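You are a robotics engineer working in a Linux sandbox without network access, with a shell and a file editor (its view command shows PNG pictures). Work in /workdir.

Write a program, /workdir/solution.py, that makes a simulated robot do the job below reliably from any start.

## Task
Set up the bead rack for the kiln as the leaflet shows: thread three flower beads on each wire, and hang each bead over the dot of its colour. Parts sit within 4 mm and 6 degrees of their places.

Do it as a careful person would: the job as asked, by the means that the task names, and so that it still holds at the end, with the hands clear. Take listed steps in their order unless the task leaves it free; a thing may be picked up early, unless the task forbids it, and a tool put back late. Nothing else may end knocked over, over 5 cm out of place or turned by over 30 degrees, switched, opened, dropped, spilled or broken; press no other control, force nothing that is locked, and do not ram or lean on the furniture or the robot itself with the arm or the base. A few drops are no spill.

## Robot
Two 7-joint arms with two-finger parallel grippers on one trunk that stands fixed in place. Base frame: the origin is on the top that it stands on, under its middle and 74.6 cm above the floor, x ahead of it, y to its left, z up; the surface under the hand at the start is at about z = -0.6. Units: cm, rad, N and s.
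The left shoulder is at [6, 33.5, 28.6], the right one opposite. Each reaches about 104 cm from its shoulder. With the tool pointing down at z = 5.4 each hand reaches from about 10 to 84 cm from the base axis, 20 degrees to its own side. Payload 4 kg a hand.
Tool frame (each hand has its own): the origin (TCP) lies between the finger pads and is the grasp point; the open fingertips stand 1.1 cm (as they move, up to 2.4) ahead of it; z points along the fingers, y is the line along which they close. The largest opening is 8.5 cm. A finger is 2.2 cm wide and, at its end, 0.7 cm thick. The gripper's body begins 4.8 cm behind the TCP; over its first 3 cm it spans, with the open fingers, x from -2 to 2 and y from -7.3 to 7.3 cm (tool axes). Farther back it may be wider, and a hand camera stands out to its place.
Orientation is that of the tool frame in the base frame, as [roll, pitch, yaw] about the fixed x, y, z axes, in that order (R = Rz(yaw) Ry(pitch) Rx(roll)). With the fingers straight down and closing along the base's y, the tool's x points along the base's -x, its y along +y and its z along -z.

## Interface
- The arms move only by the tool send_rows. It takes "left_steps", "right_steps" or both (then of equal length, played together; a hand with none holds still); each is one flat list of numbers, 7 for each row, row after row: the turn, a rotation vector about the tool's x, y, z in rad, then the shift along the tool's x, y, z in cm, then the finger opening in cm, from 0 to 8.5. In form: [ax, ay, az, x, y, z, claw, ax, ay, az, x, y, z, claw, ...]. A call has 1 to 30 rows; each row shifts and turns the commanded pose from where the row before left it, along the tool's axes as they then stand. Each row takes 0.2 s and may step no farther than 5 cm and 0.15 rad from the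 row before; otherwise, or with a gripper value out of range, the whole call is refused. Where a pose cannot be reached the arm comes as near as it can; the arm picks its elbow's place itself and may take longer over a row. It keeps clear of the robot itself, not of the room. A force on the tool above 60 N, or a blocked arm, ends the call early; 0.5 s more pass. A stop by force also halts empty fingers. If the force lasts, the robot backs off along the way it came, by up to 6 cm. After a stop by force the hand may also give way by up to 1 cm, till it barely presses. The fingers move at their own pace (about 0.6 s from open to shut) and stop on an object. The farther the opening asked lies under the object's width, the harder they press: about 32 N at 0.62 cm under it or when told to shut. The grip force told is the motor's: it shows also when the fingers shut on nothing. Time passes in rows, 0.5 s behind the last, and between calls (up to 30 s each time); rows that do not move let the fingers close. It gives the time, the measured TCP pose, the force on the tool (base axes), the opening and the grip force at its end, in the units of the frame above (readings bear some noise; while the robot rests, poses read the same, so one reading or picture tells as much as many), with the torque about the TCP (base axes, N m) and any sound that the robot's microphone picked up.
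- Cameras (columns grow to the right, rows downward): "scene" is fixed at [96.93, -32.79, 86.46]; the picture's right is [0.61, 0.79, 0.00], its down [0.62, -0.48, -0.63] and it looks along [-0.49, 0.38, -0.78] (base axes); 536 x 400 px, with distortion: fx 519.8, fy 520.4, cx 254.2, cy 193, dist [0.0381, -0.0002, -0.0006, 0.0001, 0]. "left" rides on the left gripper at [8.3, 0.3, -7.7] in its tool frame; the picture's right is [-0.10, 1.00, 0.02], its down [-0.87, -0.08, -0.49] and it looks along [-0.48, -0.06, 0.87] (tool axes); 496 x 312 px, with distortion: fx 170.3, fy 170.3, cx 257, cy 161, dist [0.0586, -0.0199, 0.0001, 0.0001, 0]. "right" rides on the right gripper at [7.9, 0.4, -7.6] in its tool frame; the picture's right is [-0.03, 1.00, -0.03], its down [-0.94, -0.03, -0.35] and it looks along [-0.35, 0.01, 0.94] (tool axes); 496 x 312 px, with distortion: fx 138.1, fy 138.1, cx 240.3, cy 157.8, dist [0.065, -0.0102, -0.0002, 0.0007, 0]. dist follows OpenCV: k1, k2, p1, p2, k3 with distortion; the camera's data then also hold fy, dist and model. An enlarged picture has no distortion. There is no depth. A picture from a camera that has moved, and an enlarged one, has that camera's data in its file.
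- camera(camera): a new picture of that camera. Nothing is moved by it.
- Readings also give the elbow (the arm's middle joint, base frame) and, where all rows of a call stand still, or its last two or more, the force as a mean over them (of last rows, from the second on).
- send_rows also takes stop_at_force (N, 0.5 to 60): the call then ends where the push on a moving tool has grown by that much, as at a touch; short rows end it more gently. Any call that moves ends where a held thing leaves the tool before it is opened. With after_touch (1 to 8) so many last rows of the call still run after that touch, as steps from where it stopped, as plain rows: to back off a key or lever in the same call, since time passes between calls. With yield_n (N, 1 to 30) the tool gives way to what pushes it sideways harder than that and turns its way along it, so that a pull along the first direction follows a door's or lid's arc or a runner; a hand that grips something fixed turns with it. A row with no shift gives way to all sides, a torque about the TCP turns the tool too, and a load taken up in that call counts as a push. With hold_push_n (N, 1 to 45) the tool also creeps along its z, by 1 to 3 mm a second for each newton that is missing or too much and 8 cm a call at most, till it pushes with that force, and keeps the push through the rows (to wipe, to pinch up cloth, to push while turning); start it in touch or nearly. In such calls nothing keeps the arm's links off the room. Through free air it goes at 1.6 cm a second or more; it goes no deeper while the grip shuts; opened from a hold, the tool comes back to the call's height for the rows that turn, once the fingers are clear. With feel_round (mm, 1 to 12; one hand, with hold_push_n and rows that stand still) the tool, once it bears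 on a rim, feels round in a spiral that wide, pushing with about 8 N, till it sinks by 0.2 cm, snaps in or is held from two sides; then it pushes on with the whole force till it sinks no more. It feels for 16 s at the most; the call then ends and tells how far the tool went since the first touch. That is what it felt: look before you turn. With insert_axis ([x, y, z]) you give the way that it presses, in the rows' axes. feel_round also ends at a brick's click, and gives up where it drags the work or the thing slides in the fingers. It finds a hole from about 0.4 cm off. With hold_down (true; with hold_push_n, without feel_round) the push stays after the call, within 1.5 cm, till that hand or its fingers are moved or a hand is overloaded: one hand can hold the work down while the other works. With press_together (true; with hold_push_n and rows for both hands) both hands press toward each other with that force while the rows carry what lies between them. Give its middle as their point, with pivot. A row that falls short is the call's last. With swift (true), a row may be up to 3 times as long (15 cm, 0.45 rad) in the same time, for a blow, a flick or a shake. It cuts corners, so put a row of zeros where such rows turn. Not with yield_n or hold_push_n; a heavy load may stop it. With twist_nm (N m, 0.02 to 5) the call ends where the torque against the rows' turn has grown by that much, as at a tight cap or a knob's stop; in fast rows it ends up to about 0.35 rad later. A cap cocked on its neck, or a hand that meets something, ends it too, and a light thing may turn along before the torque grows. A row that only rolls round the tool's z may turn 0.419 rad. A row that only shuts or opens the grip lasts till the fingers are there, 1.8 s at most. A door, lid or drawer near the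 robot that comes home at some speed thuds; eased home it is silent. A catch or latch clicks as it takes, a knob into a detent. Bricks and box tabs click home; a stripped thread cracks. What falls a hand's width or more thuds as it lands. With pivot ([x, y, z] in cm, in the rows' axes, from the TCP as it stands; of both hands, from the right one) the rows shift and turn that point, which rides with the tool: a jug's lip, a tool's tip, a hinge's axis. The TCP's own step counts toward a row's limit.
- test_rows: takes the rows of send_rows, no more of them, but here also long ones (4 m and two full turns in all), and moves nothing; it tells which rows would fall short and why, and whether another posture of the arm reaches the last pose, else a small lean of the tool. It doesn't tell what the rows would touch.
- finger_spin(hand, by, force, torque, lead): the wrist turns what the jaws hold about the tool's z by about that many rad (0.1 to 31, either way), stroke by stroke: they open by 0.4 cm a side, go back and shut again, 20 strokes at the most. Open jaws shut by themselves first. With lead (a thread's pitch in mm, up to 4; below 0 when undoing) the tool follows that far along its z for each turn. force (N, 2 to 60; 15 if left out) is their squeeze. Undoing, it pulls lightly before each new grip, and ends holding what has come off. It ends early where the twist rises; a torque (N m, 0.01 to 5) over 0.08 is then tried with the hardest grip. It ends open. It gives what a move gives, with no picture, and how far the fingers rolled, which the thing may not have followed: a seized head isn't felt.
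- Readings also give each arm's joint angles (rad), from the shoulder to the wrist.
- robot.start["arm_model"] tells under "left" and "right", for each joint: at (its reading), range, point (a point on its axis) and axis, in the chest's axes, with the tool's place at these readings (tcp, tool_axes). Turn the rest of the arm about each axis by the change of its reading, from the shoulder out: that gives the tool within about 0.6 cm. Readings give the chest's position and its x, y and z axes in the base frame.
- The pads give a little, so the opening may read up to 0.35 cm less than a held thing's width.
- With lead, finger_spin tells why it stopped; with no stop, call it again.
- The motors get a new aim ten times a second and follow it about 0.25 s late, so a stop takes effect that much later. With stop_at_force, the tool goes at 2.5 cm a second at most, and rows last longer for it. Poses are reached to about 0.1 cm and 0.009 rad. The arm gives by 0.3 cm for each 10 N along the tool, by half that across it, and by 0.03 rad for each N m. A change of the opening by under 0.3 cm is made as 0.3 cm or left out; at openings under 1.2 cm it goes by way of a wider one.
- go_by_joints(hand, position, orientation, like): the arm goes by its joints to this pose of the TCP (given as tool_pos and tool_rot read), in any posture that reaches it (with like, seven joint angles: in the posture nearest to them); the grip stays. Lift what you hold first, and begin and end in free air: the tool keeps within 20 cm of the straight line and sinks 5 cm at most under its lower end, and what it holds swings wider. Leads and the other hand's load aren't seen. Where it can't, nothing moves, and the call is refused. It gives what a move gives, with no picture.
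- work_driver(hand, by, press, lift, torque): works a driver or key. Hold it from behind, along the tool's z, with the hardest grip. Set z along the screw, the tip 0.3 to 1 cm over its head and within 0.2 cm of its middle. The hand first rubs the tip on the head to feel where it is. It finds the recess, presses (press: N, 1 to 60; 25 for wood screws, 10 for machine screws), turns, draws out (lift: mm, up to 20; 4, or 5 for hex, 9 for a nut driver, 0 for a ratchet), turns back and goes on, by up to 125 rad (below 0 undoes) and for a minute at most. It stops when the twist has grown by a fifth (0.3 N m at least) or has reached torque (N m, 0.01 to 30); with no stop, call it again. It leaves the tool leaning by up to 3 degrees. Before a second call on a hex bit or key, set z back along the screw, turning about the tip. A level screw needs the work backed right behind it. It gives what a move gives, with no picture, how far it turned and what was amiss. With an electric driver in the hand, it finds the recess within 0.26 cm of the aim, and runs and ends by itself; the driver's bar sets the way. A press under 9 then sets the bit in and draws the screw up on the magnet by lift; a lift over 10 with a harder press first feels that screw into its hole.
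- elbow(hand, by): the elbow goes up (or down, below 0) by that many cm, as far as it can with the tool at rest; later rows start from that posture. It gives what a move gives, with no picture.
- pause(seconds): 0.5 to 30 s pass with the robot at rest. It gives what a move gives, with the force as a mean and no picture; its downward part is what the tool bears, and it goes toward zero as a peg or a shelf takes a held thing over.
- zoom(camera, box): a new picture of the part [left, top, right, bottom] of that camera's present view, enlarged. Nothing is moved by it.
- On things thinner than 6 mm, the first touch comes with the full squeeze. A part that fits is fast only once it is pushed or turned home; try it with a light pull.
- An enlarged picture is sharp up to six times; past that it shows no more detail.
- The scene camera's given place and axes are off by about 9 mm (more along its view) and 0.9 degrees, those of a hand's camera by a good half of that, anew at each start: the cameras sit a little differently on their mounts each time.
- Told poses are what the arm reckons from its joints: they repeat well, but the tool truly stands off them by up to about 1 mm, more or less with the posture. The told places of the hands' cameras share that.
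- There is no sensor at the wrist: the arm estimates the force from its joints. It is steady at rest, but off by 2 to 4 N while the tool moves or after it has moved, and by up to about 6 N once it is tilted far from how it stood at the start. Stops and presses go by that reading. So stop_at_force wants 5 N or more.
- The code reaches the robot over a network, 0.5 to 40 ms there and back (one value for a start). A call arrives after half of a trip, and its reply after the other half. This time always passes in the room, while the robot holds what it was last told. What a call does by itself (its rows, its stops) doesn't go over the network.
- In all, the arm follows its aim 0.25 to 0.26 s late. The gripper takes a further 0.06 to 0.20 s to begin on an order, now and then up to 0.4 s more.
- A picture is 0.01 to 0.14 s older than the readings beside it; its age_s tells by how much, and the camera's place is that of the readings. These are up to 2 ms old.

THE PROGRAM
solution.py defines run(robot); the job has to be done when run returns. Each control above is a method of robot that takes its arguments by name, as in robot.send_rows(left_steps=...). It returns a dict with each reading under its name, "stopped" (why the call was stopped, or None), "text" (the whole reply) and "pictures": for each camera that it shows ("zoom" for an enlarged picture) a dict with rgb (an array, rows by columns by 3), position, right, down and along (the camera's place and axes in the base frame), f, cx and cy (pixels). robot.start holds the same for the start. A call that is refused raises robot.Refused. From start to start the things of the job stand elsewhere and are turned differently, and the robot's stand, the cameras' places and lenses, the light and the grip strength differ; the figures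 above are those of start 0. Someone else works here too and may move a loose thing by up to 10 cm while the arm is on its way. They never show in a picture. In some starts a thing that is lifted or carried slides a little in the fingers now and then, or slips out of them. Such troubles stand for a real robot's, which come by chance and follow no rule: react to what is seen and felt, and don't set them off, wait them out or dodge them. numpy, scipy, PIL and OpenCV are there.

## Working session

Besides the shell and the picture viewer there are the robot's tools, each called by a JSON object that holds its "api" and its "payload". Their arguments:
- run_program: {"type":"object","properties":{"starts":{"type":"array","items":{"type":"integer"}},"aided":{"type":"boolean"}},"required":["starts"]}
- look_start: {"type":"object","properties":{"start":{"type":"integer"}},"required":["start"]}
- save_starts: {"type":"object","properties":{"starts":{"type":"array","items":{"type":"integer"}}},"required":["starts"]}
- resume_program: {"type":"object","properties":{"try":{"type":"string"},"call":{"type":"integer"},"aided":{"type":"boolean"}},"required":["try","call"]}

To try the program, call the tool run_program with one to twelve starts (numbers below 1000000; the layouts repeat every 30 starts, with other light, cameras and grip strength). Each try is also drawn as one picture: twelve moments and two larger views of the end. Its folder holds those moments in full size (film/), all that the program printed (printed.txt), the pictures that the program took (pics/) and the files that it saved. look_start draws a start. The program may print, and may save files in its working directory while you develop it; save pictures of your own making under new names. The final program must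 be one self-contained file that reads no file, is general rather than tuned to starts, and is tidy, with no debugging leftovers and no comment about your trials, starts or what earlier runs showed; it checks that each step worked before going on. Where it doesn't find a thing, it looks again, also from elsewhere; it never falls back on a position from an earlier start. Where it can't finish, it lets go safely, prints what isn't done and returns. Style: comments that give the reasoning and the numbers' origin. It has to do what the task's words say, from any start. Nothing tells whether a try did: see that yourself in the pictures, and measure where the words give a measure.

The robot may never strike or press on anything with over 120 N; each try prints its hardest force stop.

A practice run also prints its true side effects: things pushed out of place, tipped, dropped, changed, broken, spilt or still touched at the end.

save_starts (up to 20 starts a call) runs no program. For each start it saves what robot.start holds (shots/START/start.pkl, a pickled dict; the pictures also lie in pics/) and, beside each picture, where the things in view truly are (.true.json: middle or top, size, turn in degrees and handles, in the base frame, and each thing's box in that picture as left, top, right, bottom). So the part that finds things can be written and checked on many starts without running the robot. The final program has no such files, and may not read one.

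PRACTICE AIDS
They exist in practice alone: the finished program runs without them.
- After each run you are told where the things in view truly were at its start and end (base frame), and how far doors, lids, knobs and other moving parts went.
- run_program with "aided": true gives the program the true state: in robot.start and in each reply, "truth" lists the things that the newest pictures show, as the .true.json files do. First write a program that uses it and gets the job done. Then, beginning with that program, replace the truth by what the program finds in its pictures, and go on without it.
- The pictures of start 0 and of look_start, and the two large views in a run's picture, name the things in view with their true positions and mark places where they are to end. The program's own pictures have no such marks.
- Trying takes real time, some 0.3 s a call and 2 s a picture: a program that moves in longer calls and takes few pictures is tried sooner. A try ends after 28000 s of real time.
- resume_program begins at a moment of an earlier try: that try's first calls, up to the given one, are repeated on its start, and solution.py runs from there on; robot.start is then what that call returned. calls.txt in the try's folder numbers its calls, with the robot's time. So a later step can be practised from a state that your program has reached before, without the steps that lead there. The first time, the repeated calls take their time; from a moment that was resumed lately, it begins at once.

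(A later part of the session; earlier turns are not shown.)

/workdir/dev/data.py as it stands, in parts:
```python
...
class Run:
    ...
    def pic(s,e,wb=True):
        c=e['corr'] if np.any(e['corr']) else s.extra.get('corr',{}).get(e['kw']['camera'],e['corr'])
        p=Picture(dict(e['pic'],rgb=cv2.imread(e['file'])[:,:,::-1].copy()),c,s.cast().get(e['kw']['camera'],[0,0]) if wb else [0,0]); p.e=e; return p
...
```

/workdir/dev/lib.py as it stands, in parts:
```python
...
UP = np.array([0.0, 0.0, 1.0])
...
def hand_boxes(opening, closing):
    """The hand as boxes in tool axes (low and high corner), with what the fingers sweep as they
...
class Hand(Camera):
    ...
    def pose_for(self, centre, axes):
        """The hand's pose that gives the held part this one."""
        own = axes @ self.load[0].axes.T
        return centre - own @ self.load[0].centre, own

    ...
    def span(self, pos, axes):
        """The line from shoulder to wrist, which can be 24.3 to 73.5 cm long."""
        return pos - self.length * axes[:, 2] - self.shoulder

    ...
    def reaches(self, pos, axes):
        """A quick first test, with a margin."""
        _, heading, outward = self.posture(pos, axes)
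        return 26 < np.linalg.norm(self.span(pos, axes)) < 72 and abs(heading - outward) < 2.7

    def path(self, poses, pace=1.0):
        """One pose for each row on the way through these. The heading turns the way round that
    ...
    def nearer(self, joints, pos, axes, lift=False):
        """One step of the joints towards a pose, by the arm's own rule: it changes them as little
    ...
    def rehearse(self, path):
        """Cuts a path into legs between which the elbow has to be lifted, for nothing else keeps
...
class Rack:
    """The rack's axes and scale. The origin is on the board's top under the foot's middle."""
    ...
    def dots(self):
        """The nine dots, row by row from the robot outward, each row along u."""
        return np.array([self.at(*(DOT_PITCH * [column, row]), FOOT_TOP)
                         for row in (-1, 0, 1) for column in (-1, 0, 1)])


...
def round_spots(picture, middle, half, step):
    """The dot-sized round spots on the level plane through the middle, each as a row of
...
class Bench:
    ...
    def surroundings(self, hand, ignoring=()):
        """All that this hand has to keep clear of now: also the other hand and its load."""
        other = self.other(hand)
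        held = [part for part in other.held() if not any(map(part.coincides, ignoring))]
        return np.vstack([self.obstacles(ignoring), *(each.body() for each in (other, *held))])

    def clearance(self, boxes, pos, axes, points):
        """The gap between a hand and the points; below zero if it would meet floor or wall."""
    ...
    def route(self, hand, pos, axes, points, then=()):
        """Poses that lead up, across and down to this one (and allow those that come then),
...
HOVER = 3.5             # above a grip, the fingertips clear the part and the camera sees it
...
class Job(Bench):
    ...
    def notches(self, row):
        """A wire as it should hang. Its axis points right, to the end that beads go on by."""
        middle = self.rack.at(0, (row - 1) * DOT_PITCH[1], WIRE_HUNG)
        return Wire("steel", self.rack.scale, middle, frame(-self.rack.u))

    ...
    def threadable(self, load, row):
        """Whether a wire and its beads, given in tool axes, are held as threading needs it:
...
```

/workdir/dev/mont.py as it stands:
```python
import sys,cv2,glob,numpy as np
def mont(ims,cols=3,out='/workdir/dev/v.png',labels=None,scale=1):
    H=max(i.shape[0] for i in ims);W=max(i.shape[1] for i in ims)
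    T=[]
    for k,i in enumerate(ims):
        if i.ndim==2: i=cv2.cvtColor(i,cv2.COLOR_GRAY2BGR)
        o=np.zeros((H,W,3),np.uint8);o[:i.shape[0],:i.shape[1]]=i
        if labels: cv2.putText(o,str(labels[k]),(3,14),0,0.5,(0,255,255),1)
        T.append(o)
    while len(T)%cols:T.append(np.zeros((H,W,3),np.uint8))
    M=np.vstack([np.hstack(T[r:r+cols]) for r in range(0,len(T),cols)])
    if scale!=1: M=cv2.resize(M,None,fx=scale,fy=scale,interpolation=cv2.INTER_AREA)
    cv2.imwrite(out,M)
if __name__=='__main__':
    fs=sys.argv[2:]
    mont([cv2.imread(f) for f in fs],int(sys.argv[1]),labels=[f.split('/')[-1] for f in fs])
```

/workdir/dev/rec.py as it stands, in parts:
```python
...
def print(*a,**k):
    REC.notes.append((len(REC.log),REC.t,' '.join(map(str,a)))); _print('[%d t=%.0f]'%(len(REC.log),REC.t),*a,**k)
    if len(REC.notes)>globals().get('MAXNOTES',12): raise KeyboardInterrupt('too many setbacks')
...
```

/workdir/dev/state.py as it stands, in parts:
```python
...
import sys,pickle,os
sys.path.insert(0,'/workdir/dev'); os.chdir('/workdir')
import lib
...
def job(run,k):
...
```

{"api": "run_program", "payload": {"starts": [122,127,136,208], "aided": true}}

```text
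start 122: the program ran to its end; ended at 929 s after 835 calls; force stops 0; side effects: br wire1 is still touched; picture: runs/032_start122/film.png
truly, at the start (base frame, cm): notched end plate middle [56.9, -18.9, 4.4], turned 117.0 degrees; notched end plate middle [62.3, -27.8, 4.4], turned -31.0 degrees; bead wire middle [19.7, 4.0, 2.9], turned -40.0 degrees; flower bead middle [74.1, -35.8, 1.8], turned -33.0 degrees; flower bead middle [75.4, -23.7, 1.8], turned -129.0 degrees; flower bead middle [56.3, 7.5, 1.3], turned 15.0 degrees; bead wire middle [22.3, 7.0, 2.9], turned -40.0 degrees; flower bead middle [28.7, 26.7, 1.8], turned -123.0 degrees; flower bead middle [80.4, -33.5, 0.6], turned 86.0 degrees; flower bead middle [57.7, 0.1, 1.8], turned 142.0 degrees; bead wire middle [24.8, 10.0, 2.9], turned -40.0 degrees; flower bead middle [33.7, 18.9, 1.8], turned -9.0 degrees; flower bead middle [35.5, 14.8, 1.8], turned -167.0 degrees; flower bead middle [78.0, -14.6, 1.8], turned 5.0 degrees; grog cup middle [44.7, -42.0, 4.4], turned 134.0 degrees; bead rack foot middle [45.4, -7.5, 2.4], turned 140.0 degrees
truly, at the end (base frame, cm): notched end plate middle [39.6, -2.1, 6.0], turned 140.0 degrees; notched end plate middle [51.8, -12.5, 6.0], turned -40.0 degrees; bead wire middle [49.8, -4.2, 12.7], turned -40.0 degrees; flower bead middle [46.0, -14.0, 8.1], turned -131.0 degrees; flower bead middle [49.2, -10.3, 8.1], turned -131.0 degrees; flower bead middle [38.9, -7.9, 8.1], turned -131.0 degrees; bead wire middle [45.7, -7.2, 8.3], turned -41.0 degrees; flower bead middle [52.1, -6.2, 10.8], turned 44.0 degrees; flower bead middle [54.0, -7.8, 9.4], turned 90.0 degrees; flower bead middle [42.2, -4.2, 8.1], turned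 -131.0 degrees; bead wire middle [42.4, -11.0, 8.3], turned -41.0 degrees; flower bead middle [45.6, -7.2, 8.1], turned -131.0 degrees; flower bead middle [53.0, -7.0, 10.1], turned -136.0 degrees; flower bead middle [42.5, -11.0, 8.1], turned -131.0 degrees; bead rack foot middle [45.6, -7.3, 2.4], turned 140.0 degrees; bead rack board middle [47.0, -5.6, 1.8], turned 140.0 degrees
[100 t=108] Setback: a part slipped out of the right hand.
off [1.   0.58 0.  ] 0.097 -> [0.23 0.13 0.  ] -0.001 12s
[492 t=541] Setback: a bead is not where it was.
tilted 0.5
off [-1.62  1.72  0.  ] -0.172 -> [-0.02 -0.    0.  ] 0.001 15s
tilted 0.5
[834 t=917] Setback: the left hand could not reach.
[834 t=917] Setback: the left hand finds no way to where it is needed.
[834 t=917] Setback: the left hand finds no way to where it is needed.
[834 t=917] Setback: the left hand finds no way to where it is needed.
[834 t=917] Setback: the left hand finds no way to where it is needed.
[834 t=917] Setback: the left hand finds no way to where it is needed.
[834 t=917] Setback: the left hand finds no way to where it is needed.
[834 t=917] Setback: the left hand finds no way to where it is needed.
[834 t=917] Setback: the left hand finds no way to where it is needed.
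[834 t=917] Setback: the left hand finds no way to where it is needed.
[834 t=917] Setback: the left hand finds no way to where it is needed.
[834 t=917] Setback: the left hand finds no way to where it is needed.
[834 t=917] Setback: the left hand finds no way to where it is needed.
too many setbacks
real 1755 s cpu 65 s

start 127: the program ran to its end; ended at 1046 s after 966 calls; force stops 0; side effects: none; picture: runs/032_start127/film.png
truly, at the start (base frame, cm): notched end plate middle [25.0, -9.9, 3.6], turned 86.0 degrees; notched end plate middle [22.3, -15.8, 3.6], turned -93.0 degrees; bead wire middle [54.6, 23.3, 2.1], turned -136.0 degrees; flower bead middle [10.5, -15.5, 1.0], turned -2.0 degrees; flower bead middle [72.8, 5.4, 0.6], turned 17.0 degrees; flower bead middle [50.9, -16.0, 0.5], turned 72.0 degrees; bead wire middle [57.3, 20.5, 2.1], turned -136.0 degrees; flower bead middle [52.3, 30.6, -0.2], turned 58.0 degrees; flower bead middle [9.1, -19.7, 1.0], turned -19.0 degrees; flower bead middle [51.3, -9.5, 1.0], turned -12.0 degrees; bead wire middle [60.1, 17.7, 2.1], turned -136.0 degrees; flower bead middle [36.2, 10.8, 1.0], turned 130.0 degrees; flower bead middle [19.9, -29.2, 1.0], turned -175.0 degrees; flower bead middle [25.9, -31.8, 1.0], turned -118.0 degrees; bead rack foot middle [41.0, -0.6, 1.6], turned 44.0 degrees; bead rack leaflet middle [24.1, 25.3, 12.4], turned 37.0 degrees
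truly, at the end (base frame, cm): notched end plate middle [46.6, 4.9, 5.1], turned 44.0 degrees; notched end plate middle [35.4, -6.0, 5.1], turned -136.0 degrees; bead wire middle [44.3, -4.0, 7.3], turned 44.0 degrees; flower bead middle [44.2, 2.7, 7.1], turned -46.0 degrees; flower bead middle [37.7, 3.0, 7.1], turned 134.0 degrees; flower bead middle [40.9, -0.6, 7.1], turned -46.0 degrees; bead wire middle [40.9, -0.5, 7.3], turned 44.0 degrees; flower bead middle [37.7, -3.6, 7.1], turned -46.0 degrees; flower bead middle [41.1, -7.1, 7.1], turned 134.0 degrees; flower bead middle [34.5, -0.1, 7.1], turned -46.0 degrees; bead wire middle [37.6, 2.9, 7.3], turned 44.0 degrees; flower bead middle [40.9, 6.0, 7.1], turned -46.0 degrees; flower bead middle [44.3, -4.0, 7.1], turned 134.0 degrees; flower bead middle [47.6, -0.8, 7.1], turned 134.0 degrees; grog cup middle [43.1, 55.6, 3.7], turned 136.0 degrees; bead rack leaflet middle [24.1, 25.3, 12.4], turned 37.0 degrees
off [ 0.21 -1.35  0.  ] 0.043 -> [-0.01  0.    0.  ] -0.0 8s
tilted 0.5
off [2.33 0.47 0.  ] 0.021 -> [2.33 0.47 0.  ] 0.021 16s
tilted 0.5
tilted 0.7
off [-0.83 -1.35  0.  ] -0.054 -> [-0.83 -1.35  0.  ] -0.054 13s
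[965 t=1046] The rack is set up.
real 1759 s cpu 39 s

start 136: the program ran to its end; ended at 744 s after 661 calls; force stops 0; side effects: br wire1 is still touched; picture: runs/032_start136/film.png
truly, at the start (base frame, cm): notched end plate middle [53.3, -10.9, 3.4], turned -63.0 degrees; notched end plate middle [57.4, -19.1, 3.4], turned -36.0 degrees; bead wire middle [20.1, 14.8, 1.9], turned -47.0 degrees; flower bead middle [63.1, 3.4, 0.9], turned 23.0 degrees; flower bead middle [67.8, -27.5, 0.9], turned -33.0 degrees; flower bead middle [61.0, -33.6, 0.9], turned 86.0 degrees; bead wire middle [22.9, 17.4, 1.9], turned -47.0 degrees; flower bead middle [27.7, 42.9, 0.4], turned -40.0 degrees; flower bead middle [27.2, 23.4, 0.9], turned 18.0 degrees; flower bead middle [22.9, 6.8, 0.9], turned -57.0 degrees; bead wire middle [25.8, 20.1, 1.9], turned -47.0 degrees; flower bead middle [63.8, -38.6, -0.3], turned -143.0 degrees; flower bead middle [70.9, -22.7, 0.9], turned 63.0 degrees; flower bead middle [58.6, 11.0, 0.4], turned -107.0 degrees; bead rack leaflet middle [25.1, -25.6, 12.3], turned 126.0 degrees; bead rack board middle [45.3, 2.7, 0.9], turned 133.0 degrees
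truly, at the end (base frame, cm): notched end plate middle [38.3, 6.6, 4.9], turned -47.0 degrees; notched end plate middle [48.8, -4.7, 4.9], turned -47.0 degrees; bead wire middle [47.8, 3.4, 11.6], turned -47.0 degrees; flower bead middle [40.5, 4.2, 6.9], turned 43.0 degrees; flower bead middle [40.1, -2.5, 6.9], turned 44.0 degrees; flower bead middle [36.9, 0.9, 6.9], turned -136.0 degrees; bead wire middle [43.5, 1.1, 7.1], turned -47.0 degrees; flower bead middle [49.8, 1.3, 9.6], turned -145.0 degrees; flower bead middle [51.4, -0.4, 8.2], turned 147.0 degrees; flower bead middle [50.6, 0.5, 8.9], turned 179.0 degrees; bead wire middle [39.9, -2.2, 7.1], turned -46.0 degrees; flower bead middle [43.6, 1.0, 6.9], turned -137.0 degrees; flower bead middle [43.0, -5.5, 6.9], turned 43.0 degrees; flower bead middle [46.5, -2.2, 6.9], turned 43.0 degrees; bead rack foot middle [43.6, 1.0, 1.5], turned 133.0 degrees; bead rack board middle [45.3, 2.7, 0.9], turned 133.0 degrees
off [ 0.21 -1.77  0.  ] 0.047 -> [-0.02 -0.1   0.  ] 0.001 13s
tilted 0.5
off [1.67 1.32 0.  ] -0.17 -> [0.07 0.   0.  ] 0.002 9s
tilted 0.5
[660 t=721] Setback: the left hand could not reach.
[660 t=721] Setback: the left hand finds no way to where it is needed.
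[660 t=721] Setback: the left hand finds no way to where it is needed.
[660 t=721] Setback: the left hand finds no way to where it is needed.
[660 t=721] Setback: the left hand finds no way to where it is needed.
[660 t=721] Setback: the left hand finds no way to where it is needed.
[660 t=721] Setback: the left hand finds no way to where it is needed.
[660 t=721] Setback: the left hand finds no way to where it is needed.
[660 t=721] Setback: the left hand finds no way to where it is needed.
[660 t=721] Setback: the left hand finds no way to where it is needed.
[660 t=721] Setback: the left hand finds no way to where it is needed.
[660 t=721] Setback: the left hand finds no way to where it is needed.
[660 t=721] Setback: the left hand finds no way to where it is needed.
[660 t=721] Setback: the left hand finds no way to where it is needed.
[660 t=721] Setback: the left hand finds no way to where it is needed.
too many setbacks
real 1546 s cpu 52 s

start 208: the program ran to its end; ended at 822 s after 792 calls; force stops 0; side effects: none; picture: runs/032_start208/film.png
truly, at the start (base frame, cm): notched end plate middle [43.4, -15.6, 4.1], turned 72.0 degrees; notched end plate middle [45.0, -25.0, 4.1], turned -108.0 degrees; bead wire middle [43.2, 26.7, 2.6], turned -93.0 degrees; flower bead middle [32.9, -36.7, 0.4], turned 79.0 degrees; flower bead middle [55.9, 31.2, 1.6], turned -116.0 degrees; flower bead middle [65.6, 0.1, 1.6], turned -172.0 degrees; bead wire middle [47.0, 26.5, 2.6], turned -93.0 degrees; flower bead middle [65.6, 23.4, 1.6], turned -32.0 degrees; flower bead middle [48.0, -30.4, 1.6], turned 2.0 degrees; flower bead middle [63.7, -29.5, 1.6], turned 114.0 degrees; bead wire middle [50.8, 26.3, 2.6], turned -93.0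 degrees; flower bead middle [48.9, 29.9, 1.6], turned 64.0 degrees; flower bead middle [34.5, -31.7, 0.4], turned 88.0 degrees; flower bead middle [46.6, 15.7, 1.6], turned -42.0 degrees; bead rack foot middle [49.6, 0.6, 2.2], turned 87.0 degrees; bead rack board middle [52.0, 0.5, 1.6], turned 87.0 degrees
truly, at the end (base frame, cm): notched end plate middle [50.0, 8.1, 5.6], turned 87.0 degrees; notched end plate middle [49.3, -7.1, 5.6], turned -93.0 degrees; bead wire middle [54.4, 0.4, 7.8], turned -93.0 degrees; flower bead middle [54.3, 0.3, 7.6], turned -3.0 degrees; flower bead middle [54.5, 4.7, 7.6], turned 177.0 degrees; flower bead middle [45.1, 5.2, 7.6], turned 177.0 degrees; bead wire middle [44.9, 0.8, 7.8], turned 87.0 degrees; flower bead middle [44.8, 0.9, 7.6], turned -3.0 degrees; flower bead middle [49.6, 0.6, 7.6], turned -2.0 degrees; flower bead middle [44.6, -3.5, 7.6], turned -3.0 degrees; bead wire middle [49.6, 0.7, 7.8], turned 88.0 degrees; flower bead middle [54.1, -4.0, 7.6], turned -3.0 degrees; flower bead middle [49.8, 5.0, 7.6], turned 177.0 degrees; flower bead middle [49.5, -3.7, 7.6], turned 178.0 degrees; glaze jar middle [40.7, 58.7, 4.7], turned 103.0 degrees; grog cup middle [57.3, 59.6, 4.3], turned 135.0 degrees
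off [-1.12  1.06  0.  ] 0.134 -> [ 0.05 -0.06  0.  ] 0.003 9s
tilted 0.5
off [ 1.4 -2.5  0. ] -0.189 -> [ 0.13 -0.01  0.  ] -0.003 14s
tilted 0.5
tilted 0.7
off [-0.73  1.03  0.  ] -0.101 -> [ 0.1  -0.09  0.  ] 0.002 7s
[791 t=822] The rack is set up.
real 1482 s cpu 34 s
```

```bash
cd /workdir; cd dev; cat state.py; cat > /tmp/d1.py <<'E'
import sys; sys.path.insert(0,'/workdir/dev')
from state import *
np.set_printoptions(precision=2,suppress=True,linewidth=200)
for run,c in(('032_start122',834),('032_start136',660)):
    J=job(run,c); J=J[0] if isinstance(J,tuple) else J; L=J.left
    print(L.pos,L.joints,L.model['range'].T,[p.stuff for p in L.load],J.threadable(L.load,2))
    goal=J.notches(2); pos,axes=L.pose_for(goal.centre+.1*UP,goal.axes); pts=J.surroundings(L); boxes=hand_boxes(L.asked,L.asked)
    print(L.reaches(pos,axes),J.clearance(boxes,pos,axes,pts))
    def cf(path):
        q=L.joints; bad=None
        for k in range(1,len(path)+1):
            if not L.rehearse(path[:k])[1]: bad=k; break
        for p in path[:3]:
            for _ in range(2): q,pp,sw=L.nearer(q,*p)
            print('   ',p[0],q,round(sw,1),round(np.linalg.norm(L.span(*p)),1))
        print('  bad at',bad,len(path)); return False
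    L.can_follow=cf
    J.route(L,pos+HOVER*UP,axes,pts,[(pos,axes)])
E
python3 /tmp/d1.py 2>&1 | cut -c1-200 | head -50
```

```text
# state.py: job(RUN, CALL) -> a Job in the state of that call (no robot)
import sys,pickle,os
sys.path.insert(0,'/workdir/dev'); os.chdir('/workdir')
import lib
from lib import *
np.set_printoptions(precision=2,suppress=True,linewidth=200)
class R:
    class Refused(Exception): pass
def job(run,k):
    P=pickle.load(open('runs/%s/log.pkl'%run,'rb')); X=P['extra']; r=R(); r.start=P['start']; J=Job(r); k-=X.get('offset',0)
    S=[e['state'] for e in P['log'][:k] if 'state' in e][-1]
    for e in P['log'][:k]: J.left.readings.update({a:b for a,b in e.items() if a.startswith(('left_','right_'))})
    up=lambda L:[getattr(lib,p[0])(*p[1:5]) for p in L]
    J.rack,J.board=Rack(*S['rack']),Rack(*X['board']); J.palette=Palette.__new__(Palette); J.palette.__dict__=X['pal']; J.parts=up(S['parts']); J.trouble=S['trouble']
    for c in(J.left,J.right,J.scene): c.correction=X['corr'][c.name]
    for h,(l,w,a) in zip((J.left,J.right),S['hands']): h.load,h.load_width,h.asked=up(l),w,a
    return J
[48.33 -2.92 15.75] [ 0.79  1.19  0.45  0.44 -0.36  2.05  0.12] [[-3.05 -2.2  -3.05  0.03 -3.05 -2.04 -3.05]
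 [ 3.05  2.2   3.05  2.53  3.05  2.04  3.05]] ['steel', 'yellow', 'pink', 'blue'] True
True 2.0
    [47.3  -2.04 19.95] [ 0.8   1.12  0.46  0.48 -0.34  2.09  0.13] 3.1 71.5
    [47.1  -1.88 18.8 ] [ 0.87  0.97  0.48  0.8  -0.32  1.81  0.18] 4.9 68.0
    [46.9  -1.71 17.65] [ 0.91  0.86  0.49  1.04 -0.32  1.56  0.22] 6.2 64.2
  bad at 1 7
    [47.5  -2.21 19.35] [ 0.8   1.13  0.46  0.47 -0.35  2.08  0.13] 3.0 71.7
    [46.67 -1.51 22.95] [ 0.8   1.08  0.46  0.48 -0.34  2.13  0.13] 3.0 71.6
    [46.63 -1.48 22.95] [ 0.86  0.93  0.48  0.75 -0.31  1.89  0.18] 4.8 68.7
  bad at 1 10
    [47.3  -2.04 19.95] [ 0.8   1.12  0.46  0.48 -0.34  2.09  0.13] 3.1 71.5
    [47.87 -1.63 23.15] [ 0.76  1.13  0.46  0.33 -0.36  2.21  0.11] 2.1 72.6
    [47.87 -1.63 23.15] [ 0.83  0.97  0.48  0.66 -0.32  1.94  0.17] 4.0 69.8
  bad at 1 10
    [47.3  -2.04 19.95] [ 0.8   1.12  0.46  0.48 -0.34  2.09  0.13] 3.1 71.5
    [44.67 -5.26 21.55] [ 0.84  1.13  0.45  0.4  -0.38  2.15  0.04] 2.5 72.2
    [42.04 -8.48 23.15] [ 0.87  1.17  0.42  0.24 -0.43  2.26 -0.08] 1.5 73.1
  bad at 1 12
[47.01  4.28 14.28] [ 0.81  1.19  0.52  0.63 -0.26  2.05  0.35] [[-3.05 -2.2  -3.05  0.03 -3.05 -2.04 -3.05]
 [ 3.05  2.2   3.05  2.53  3.05  2.04  3.05]] ['steel', 'yellow', 'pink', 'blue'] True
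True 2.0
    [47.01  4.28 16.53] [ 0.8   1.17  0.52  0.6  -0.25  2.1   0.35] 4.4 70.5
    [47.01  4.28 18.78] [ 0.79  1.15  0.52  0.56 -0.25  2.15  0.35] 4.1 70.9
    [46.63  4.73 17.67] [ 0.85  1.01  0.53  0.85 -0.25  1.88  0.38] 6.0 67.3
  bad at 1 8
    [47.    4.29 18.03] [ 0.8   1.16  0.52  0.57 -0.25  2.13  0.35] 4.2 70.7
    [46.98  4.3  21.78] [ 0.78  1.14  0.52  0.49 -0.24  2.23  0.35] 3.6 71.5
    [46.61  4.75 21.78] [ 0.83  0.98  0.53  0.78 -0.24  1.98  0.38] 5.5 68.3
  bad at 1 10
    [47.01  4.28 16.53] [ 0.8   1.17  0.52  0.6  -0.25  2.1   0.35] 4.4 70.5
    [47.01  4.28 18.78] [ 0.79  1.15  0.52  0.56 -0.25  2.15  0.35] 4.1 70.9
    [47.    5.9  21.46] [ 0.79  1.1   0.53  0.6  -0.22  2.16  0.39] 4.4 70.5
  bad at 1 11
    [47.01  4.28 16.53] [ 0.8   1.17  0.52  0.6  -0.25  2.1   0.35] 4.4 70.5
    [47.01  4.28 18.78] [ 0.79  1.15  0.52  0.56 -0.25  2.15  0.35] 4.1 70.9
    [43.84  2.12 20.12] [ 0.86  1.1   0.52  0.63 -0.26  2.14  0.3 ] 4.6 70.1
  bad at 1 13
```

```bash
cd /workdir/dev; cat > foot.py <<'E'
from data import *
np.set_printoptions(precision=2,suppress=True,linewidth=200)
from multiprocessing import Pool
def one(n):
    r=Run(n); out=[]
    for e in r.z:
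        if 'check_foot' in e['stack'] and e['kw']['camera']!='scene' and 'state' in e:
            rk=Rack(*e['state']['rack']); p=r.pic(e)
            kind='confirm' if 'confirm_foot' in e['stack'] else 'hang' if 'hang_wire' in e['stack'] else 'plate'
            if kind=='confirm': rk=r.rack
            s=round_spots(p,rk.top,10,0.06); seen=s[:,:2]@[1,1j]; dots=rk.dots()@[1,1j,0]
            d,k=np.nonzero(np.abs(dots[:,None]-seen)<1.0)
            off=(seen[k]-dots[d])*np.exp(-1j*rk.angle)
            out.append((n,e['i'],kind,len(seen),len(d),off.mean() if len(d) else 0,np.median(np.abs(off)) if len(d) else 0))
    return out
if __name__=='__main__':
    ns=[os.path.basename(d) for p in sys.argv[1:] for d in sorted(glob.glob('/workdir/runs/'+p+'*'))]
    with Pool(2) as P: O=sum(P.map(one,ns),[])
    for kind in('plate','hang','confirm'):
        o=[x for x in O if x[2]==kind]; print(kind,len(o),'dots',np.bincount([x[4] for x in o]),'false',np.bincount([x[3]-x[4] for x in o]),'|u|',np.percentile([abs(x[5].real) for x in o],[50,90,100]),'|v|',np.percentile([abs(x[5].imag) for x in o],[50,90,100]),'med',np.percentile([x[6] for x in o],[50,90,100]))
    for n in ns:
        o=[x for x in O if x[0]==n and x[2]!='confirm']
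        if max(x[6] for x in o)>.14: print(n,' '.join('%s%d(%.2f,%.2f)'%(x[2][0],x[4],x[5].real,x[5].imag) for x in o))
E
python3 foot.py 021 022 032
```

```text
plate 56 dots [ 0  0  0  0  0  0  1  0 37 18] false [55  1] |u| [0.03 0.07 0.18] |v| [0.02 0.07 0.16] med [0.05 0.1  0.19]
hang 86 dots [ 0  0  0  2 31 22 25  4  2] false [85  1] |u| [0.03 0.09 0.13] |v| [0.05 0.11 0.31] med [0.06 0.14 0.33]
confirm 52 dots [ 0  4  2  1  9  9 10 11  3  3] false [52] |u| [0.04 0.08 0.13] |v| [0.04 0.09 0.29] med [0.05 0.11 0.3 ]
021_start81 p8(0.03,0.04) p9(-0.02,-0.05) h6(-0.01,-0.14) h4(0.02,-0.12) h5(-0.01,-0.08)
021_start85 p8(0.07,-0.00) p8(0.08,-0.07) h6(-0.12,0.05) h4(-0.13,0.09) h5(-0.11,0.02)
021_start99 p8(0.01,-0.02) p8(0.01,-0.08) h6(0.05,-0.01) h4(0.13,-0.05) h5(0.07,0.08)
022_start100 p8(0.03,-0.07) p8(0.08,-0.16) h7(0.02,-0.09) h4(0.01,-0.09) h5(-0.02,-0.08)
022_start93 p8(-0.01,0.01) p8(0.02,-0.14) h6(-0.06,-0.08) h6(-0.10,-0.12) h5(-0.04,-0.18) h5(-0.06,-0.09)
032_start122 p8(-0.04,0.05) p8(-0.18,-0.00) h6(-0.09,-0.14) h5(-0.09,-0.30) h4(-0.12,-0.31) h4(-0.02,0.02)
```

```bash
cd /workdir && wc -l src/* && cat dev/ed.py && cat dev/build.py && cat dev/inj2.py
```

```text
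   234 src/10_base.py
   233 src/15_hand.py
   156 src/20_foot.py
   424 src/30_things.py
   364 src/40_bench.py
   726 src/50_job.py
  2137 total
def sub(f,*prs):
    import glob
    f=glob.glob('/workdir/src/'+f+'*')[0]; s=open(f).read()
    for a,b in zip(prs[::2],prs[1::2]):
        if isinstance(a,tuple):
            assert s.count(a[0])==1,(s.count(a[0]),a[0]); i=s.index(a[0]); j=s.index(a[1],i+1) if a[1] else len(s); s=s[:i]+b+s[j:]; continue
        assert s.count(a)==1,(s.count(a),a)
        s=s.replace(a,b)
    open(f,'w').write(s)
import sys,glob
# build.py -> final program ; build.py lib -> dev/lib.py only ; build.py dev [extra.py] -> with recorder
src='\n\n'.join(open(f).read().rstrip()+'\n' for f in sorted(glob.glob('/workdir/src/*.py')))
open('/workdir/dev/lib.py','w').write(src)
if sys.argv[1:2]==['dev']:
    for f in sys.argv[2:]: src+='\n\n'+open(f).read()
    src+='\n\n'+open('/workdir/dev/rec.py').read()
if sys.argv[1:2]!=['lib']: open('/workdir/solution.py','w').write(src)
MAXNOTES=14
_hw=Job.hang_wire; _n=[0]
def _hang(s,row):
    _n[0]+=1
    if _n[0] in(2,3):
        s.left.load_width-=0.07; _t=s.tilt_wire
        def t(r,sl):
            _t(r,sl); _print('tilted',sl)
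            if _n[0]==2 or sl>.6: s.left.load_width+=0.07; del s.tilt_wire
        s.tilt_wire=t
    _hw(s,row)
Job.hang_wire=_hang
_sr=Job.space_row; _done=set()
def _space(s,row):
    _sr(s,row)
    if row not in _done:
        _done.add(row); r=np.random.default_rng(); o=s.rack
        s.move_rack(o.origin+r.uniform(0.6,4)*level(r.uniform(0,7)),o.angle+r.uniform(-.2,.2))
        _print('off',(s.rack.origin-o.origin).round(2),round(s.rack.angle-o.angle,3),end=' ')
        t=REC.t; s.recover()
        _print('->',(s.rack.origin-o.origin).round(2),round(s.rack.angle-o.angle,3),'%.0fs'%(REC.t-t))
        s.move_rack(o.origin,o.angle)
Job.space_row=_space
```

```bash
cd /workdir && grep -n "def \|^class " src/50_job.py && grep -n "def check_foot" -A45 src/*.py
```

```text
11:class Job(Bench):
15:    def __init__(self, robot):
23:    def take(self, hand, part, options, width, spare):
26:        def approach(opening):
65:    def remeasure(self, hand, pictures, slide, pivot):
77:    def release(self, hand, opening):
86:    def strain(self, hand, pos, axes):
94:    def lengthwise_grips(self, hand, part, places, depths, width=0.0):
107:    def free_places(self, hand):
134:    def set_down(self, hand):
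142:    def drag(self, part):
148:        def ease(way):
171:    def seat_of(self, side):
175:    def seated(self, plate, side):
181:    def seat_plate(self, side):
193:    def take_plate(self, side):
211:    def take_by_faces(self, hand, plate, places):
216:    def take_by_edges(self, hand, plate):
226:    def hand_over(self, giver):
245:    def lower_plate(self, hand, side):
247:        def pose(way):
268:    def loose(self, colour=None):
273:    def bead_grips(self, hand, bead):
292:    def take_bead(self, hand, bead):
295:    def best_grip(self, hand, bead):
300:    def station(self):
307:    def handy(self, place):
312:    def effort(self, bead):
320:    def make_handy(self, bead, row):
341:    def riders(self, part):
344:    def order(self, row):
348:    def notches(self, row):
353:    def row_of(self, wire):
362:    def wire_in(self, row):
365:    def strung(self, row):
370:    def next_wire(self, row):
382:    def threadable(self, load, row):
391:    def take_wire(self, wire, row):
409:    def fetch_wire(self, wire):
422:    def shed_beads(self, end):
431:        def dipped(pos, axes, slope=0.8):
445:    def offer_wire(self):
457:    def thread(self):
463:        def before_tip(gap):
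493:    def has_arrived(self, colour):
508:    def hang_wire(self, row):
512:        def pose():
530:    def tilt_wire(self, row, slope):
540:    def string_row(self, row):
576:    def measure_row(self, row, count=3):
592:    def slide(self, place, way, width, lift):
607:    def space_row(self, row):
642:    def survey(self):
646:    def find_wires(self):
660:    def make_row(self, row):
672:    def recover(self):
696:    def persist(self, step, *arguments):
708:    def withdraw(self):
715:def run(robot):
src/40_bench.py:329:    def check_foot(self, hand):
src/40_bench.py-330-        """Tells whether the dots that show are where they were. If not, follows the foot."""
src/40_bench.py-331-        top, dots = self.rack.top, self.rack.dots() @ [1, 1j, 0]
src/40_bench.py-332-        seen = round_spots(hand.look(top, 8.5), top, 10, 0.06)[:, :2] @ [1, 1j]
src/40_bench.py-333-        dot, spot = np.nonzero(np.abs(dots[:, None] - seen) < 1.5)
src/40_bench.py-334-        if len(dot) >= 2 and np.median(np.abs(dots[dot] - seen[spot])) < 0.2:
src/40_bench.py-335-            return True     # as near as the dots are measured
src/40_bench.py-336-        for camera in (hand, self.scene) if len(dot) < 7 else ():
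src/40_bench.py-337-            rack, _ = find_dots(camera.look(top, 18), top, 20, 0.12)
src/40_bench.py-338-            # Unless it has been calibrated, the scene camera errs by up to 3 cm.
src/40_bench.py-339-            if rack and (np.linalg.norm(rack.origin - self.rack.origin)
src/40_bench.py-340-                         > (1.2 if camera.correction.any() else 4)):
src/40_bench.py-341-                self.move_rack(rack.origin, rack.angle)
src/40_bench.py-342-                raise Setback("the foot has been moved")
src/40_bench.py-343-        if len(dot) >= 3:
src/40_bench.py-344-            before, after = dots[dot] - top @ [1, 1j, 0], seen[spot]
src/40_bench.py-345-            angle = np.angle(np.vdot(before - before.mean(), after))
src/40_bench.py-346-            middle = after.mean() - before.mean() * np.exp(1j * angle)
src/40_bench.py-347-            self.move_rack([middle.real, middle.imag], self.rack.angle + angle)
src/40_bench.py-348-        return False
src/40_bench.py-349-
src/40_bench.py-350-    def confirm_foot(self):
src/40_bench.py-351-        """Checks the foot from one side after another, as hung beads can hide its dots."""
src/40_bench.py-352-        hand, pictures = self.free_hand(self.rack.origin), []
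src/40_bench.py-353-        for _ in range(4):
src/40_bench.py-354-            with suppress(Setback):
src/40_bench.py-355-                pictures.append(self.look(hand, self.rack.dots(), 8.5, pictures))
src/40_bench.py-356-                if self.check_foot(hand):
src/40_bench.py-357-                    return
src/40_bench.py-358-
src/40_bench.py-359-    def move_rack(self, middle, angle):
src/40_bench.py-360-        old, self.rack = self.rack, self.rack.moved(middle, angle)
src/40_bench.py-361-        for part in self.parts:
src/40_bench.py-362-            if np.all(np.abs(old.local(part.centre)[:2]) < FOOT_HALF):
src/40_bench.py-363-                part.centre = self.rack.place(old.local(part.centre))
src/40_bench.py-364-                part.axes = turn((angle - old.angle) * UP) @ part.axes
```

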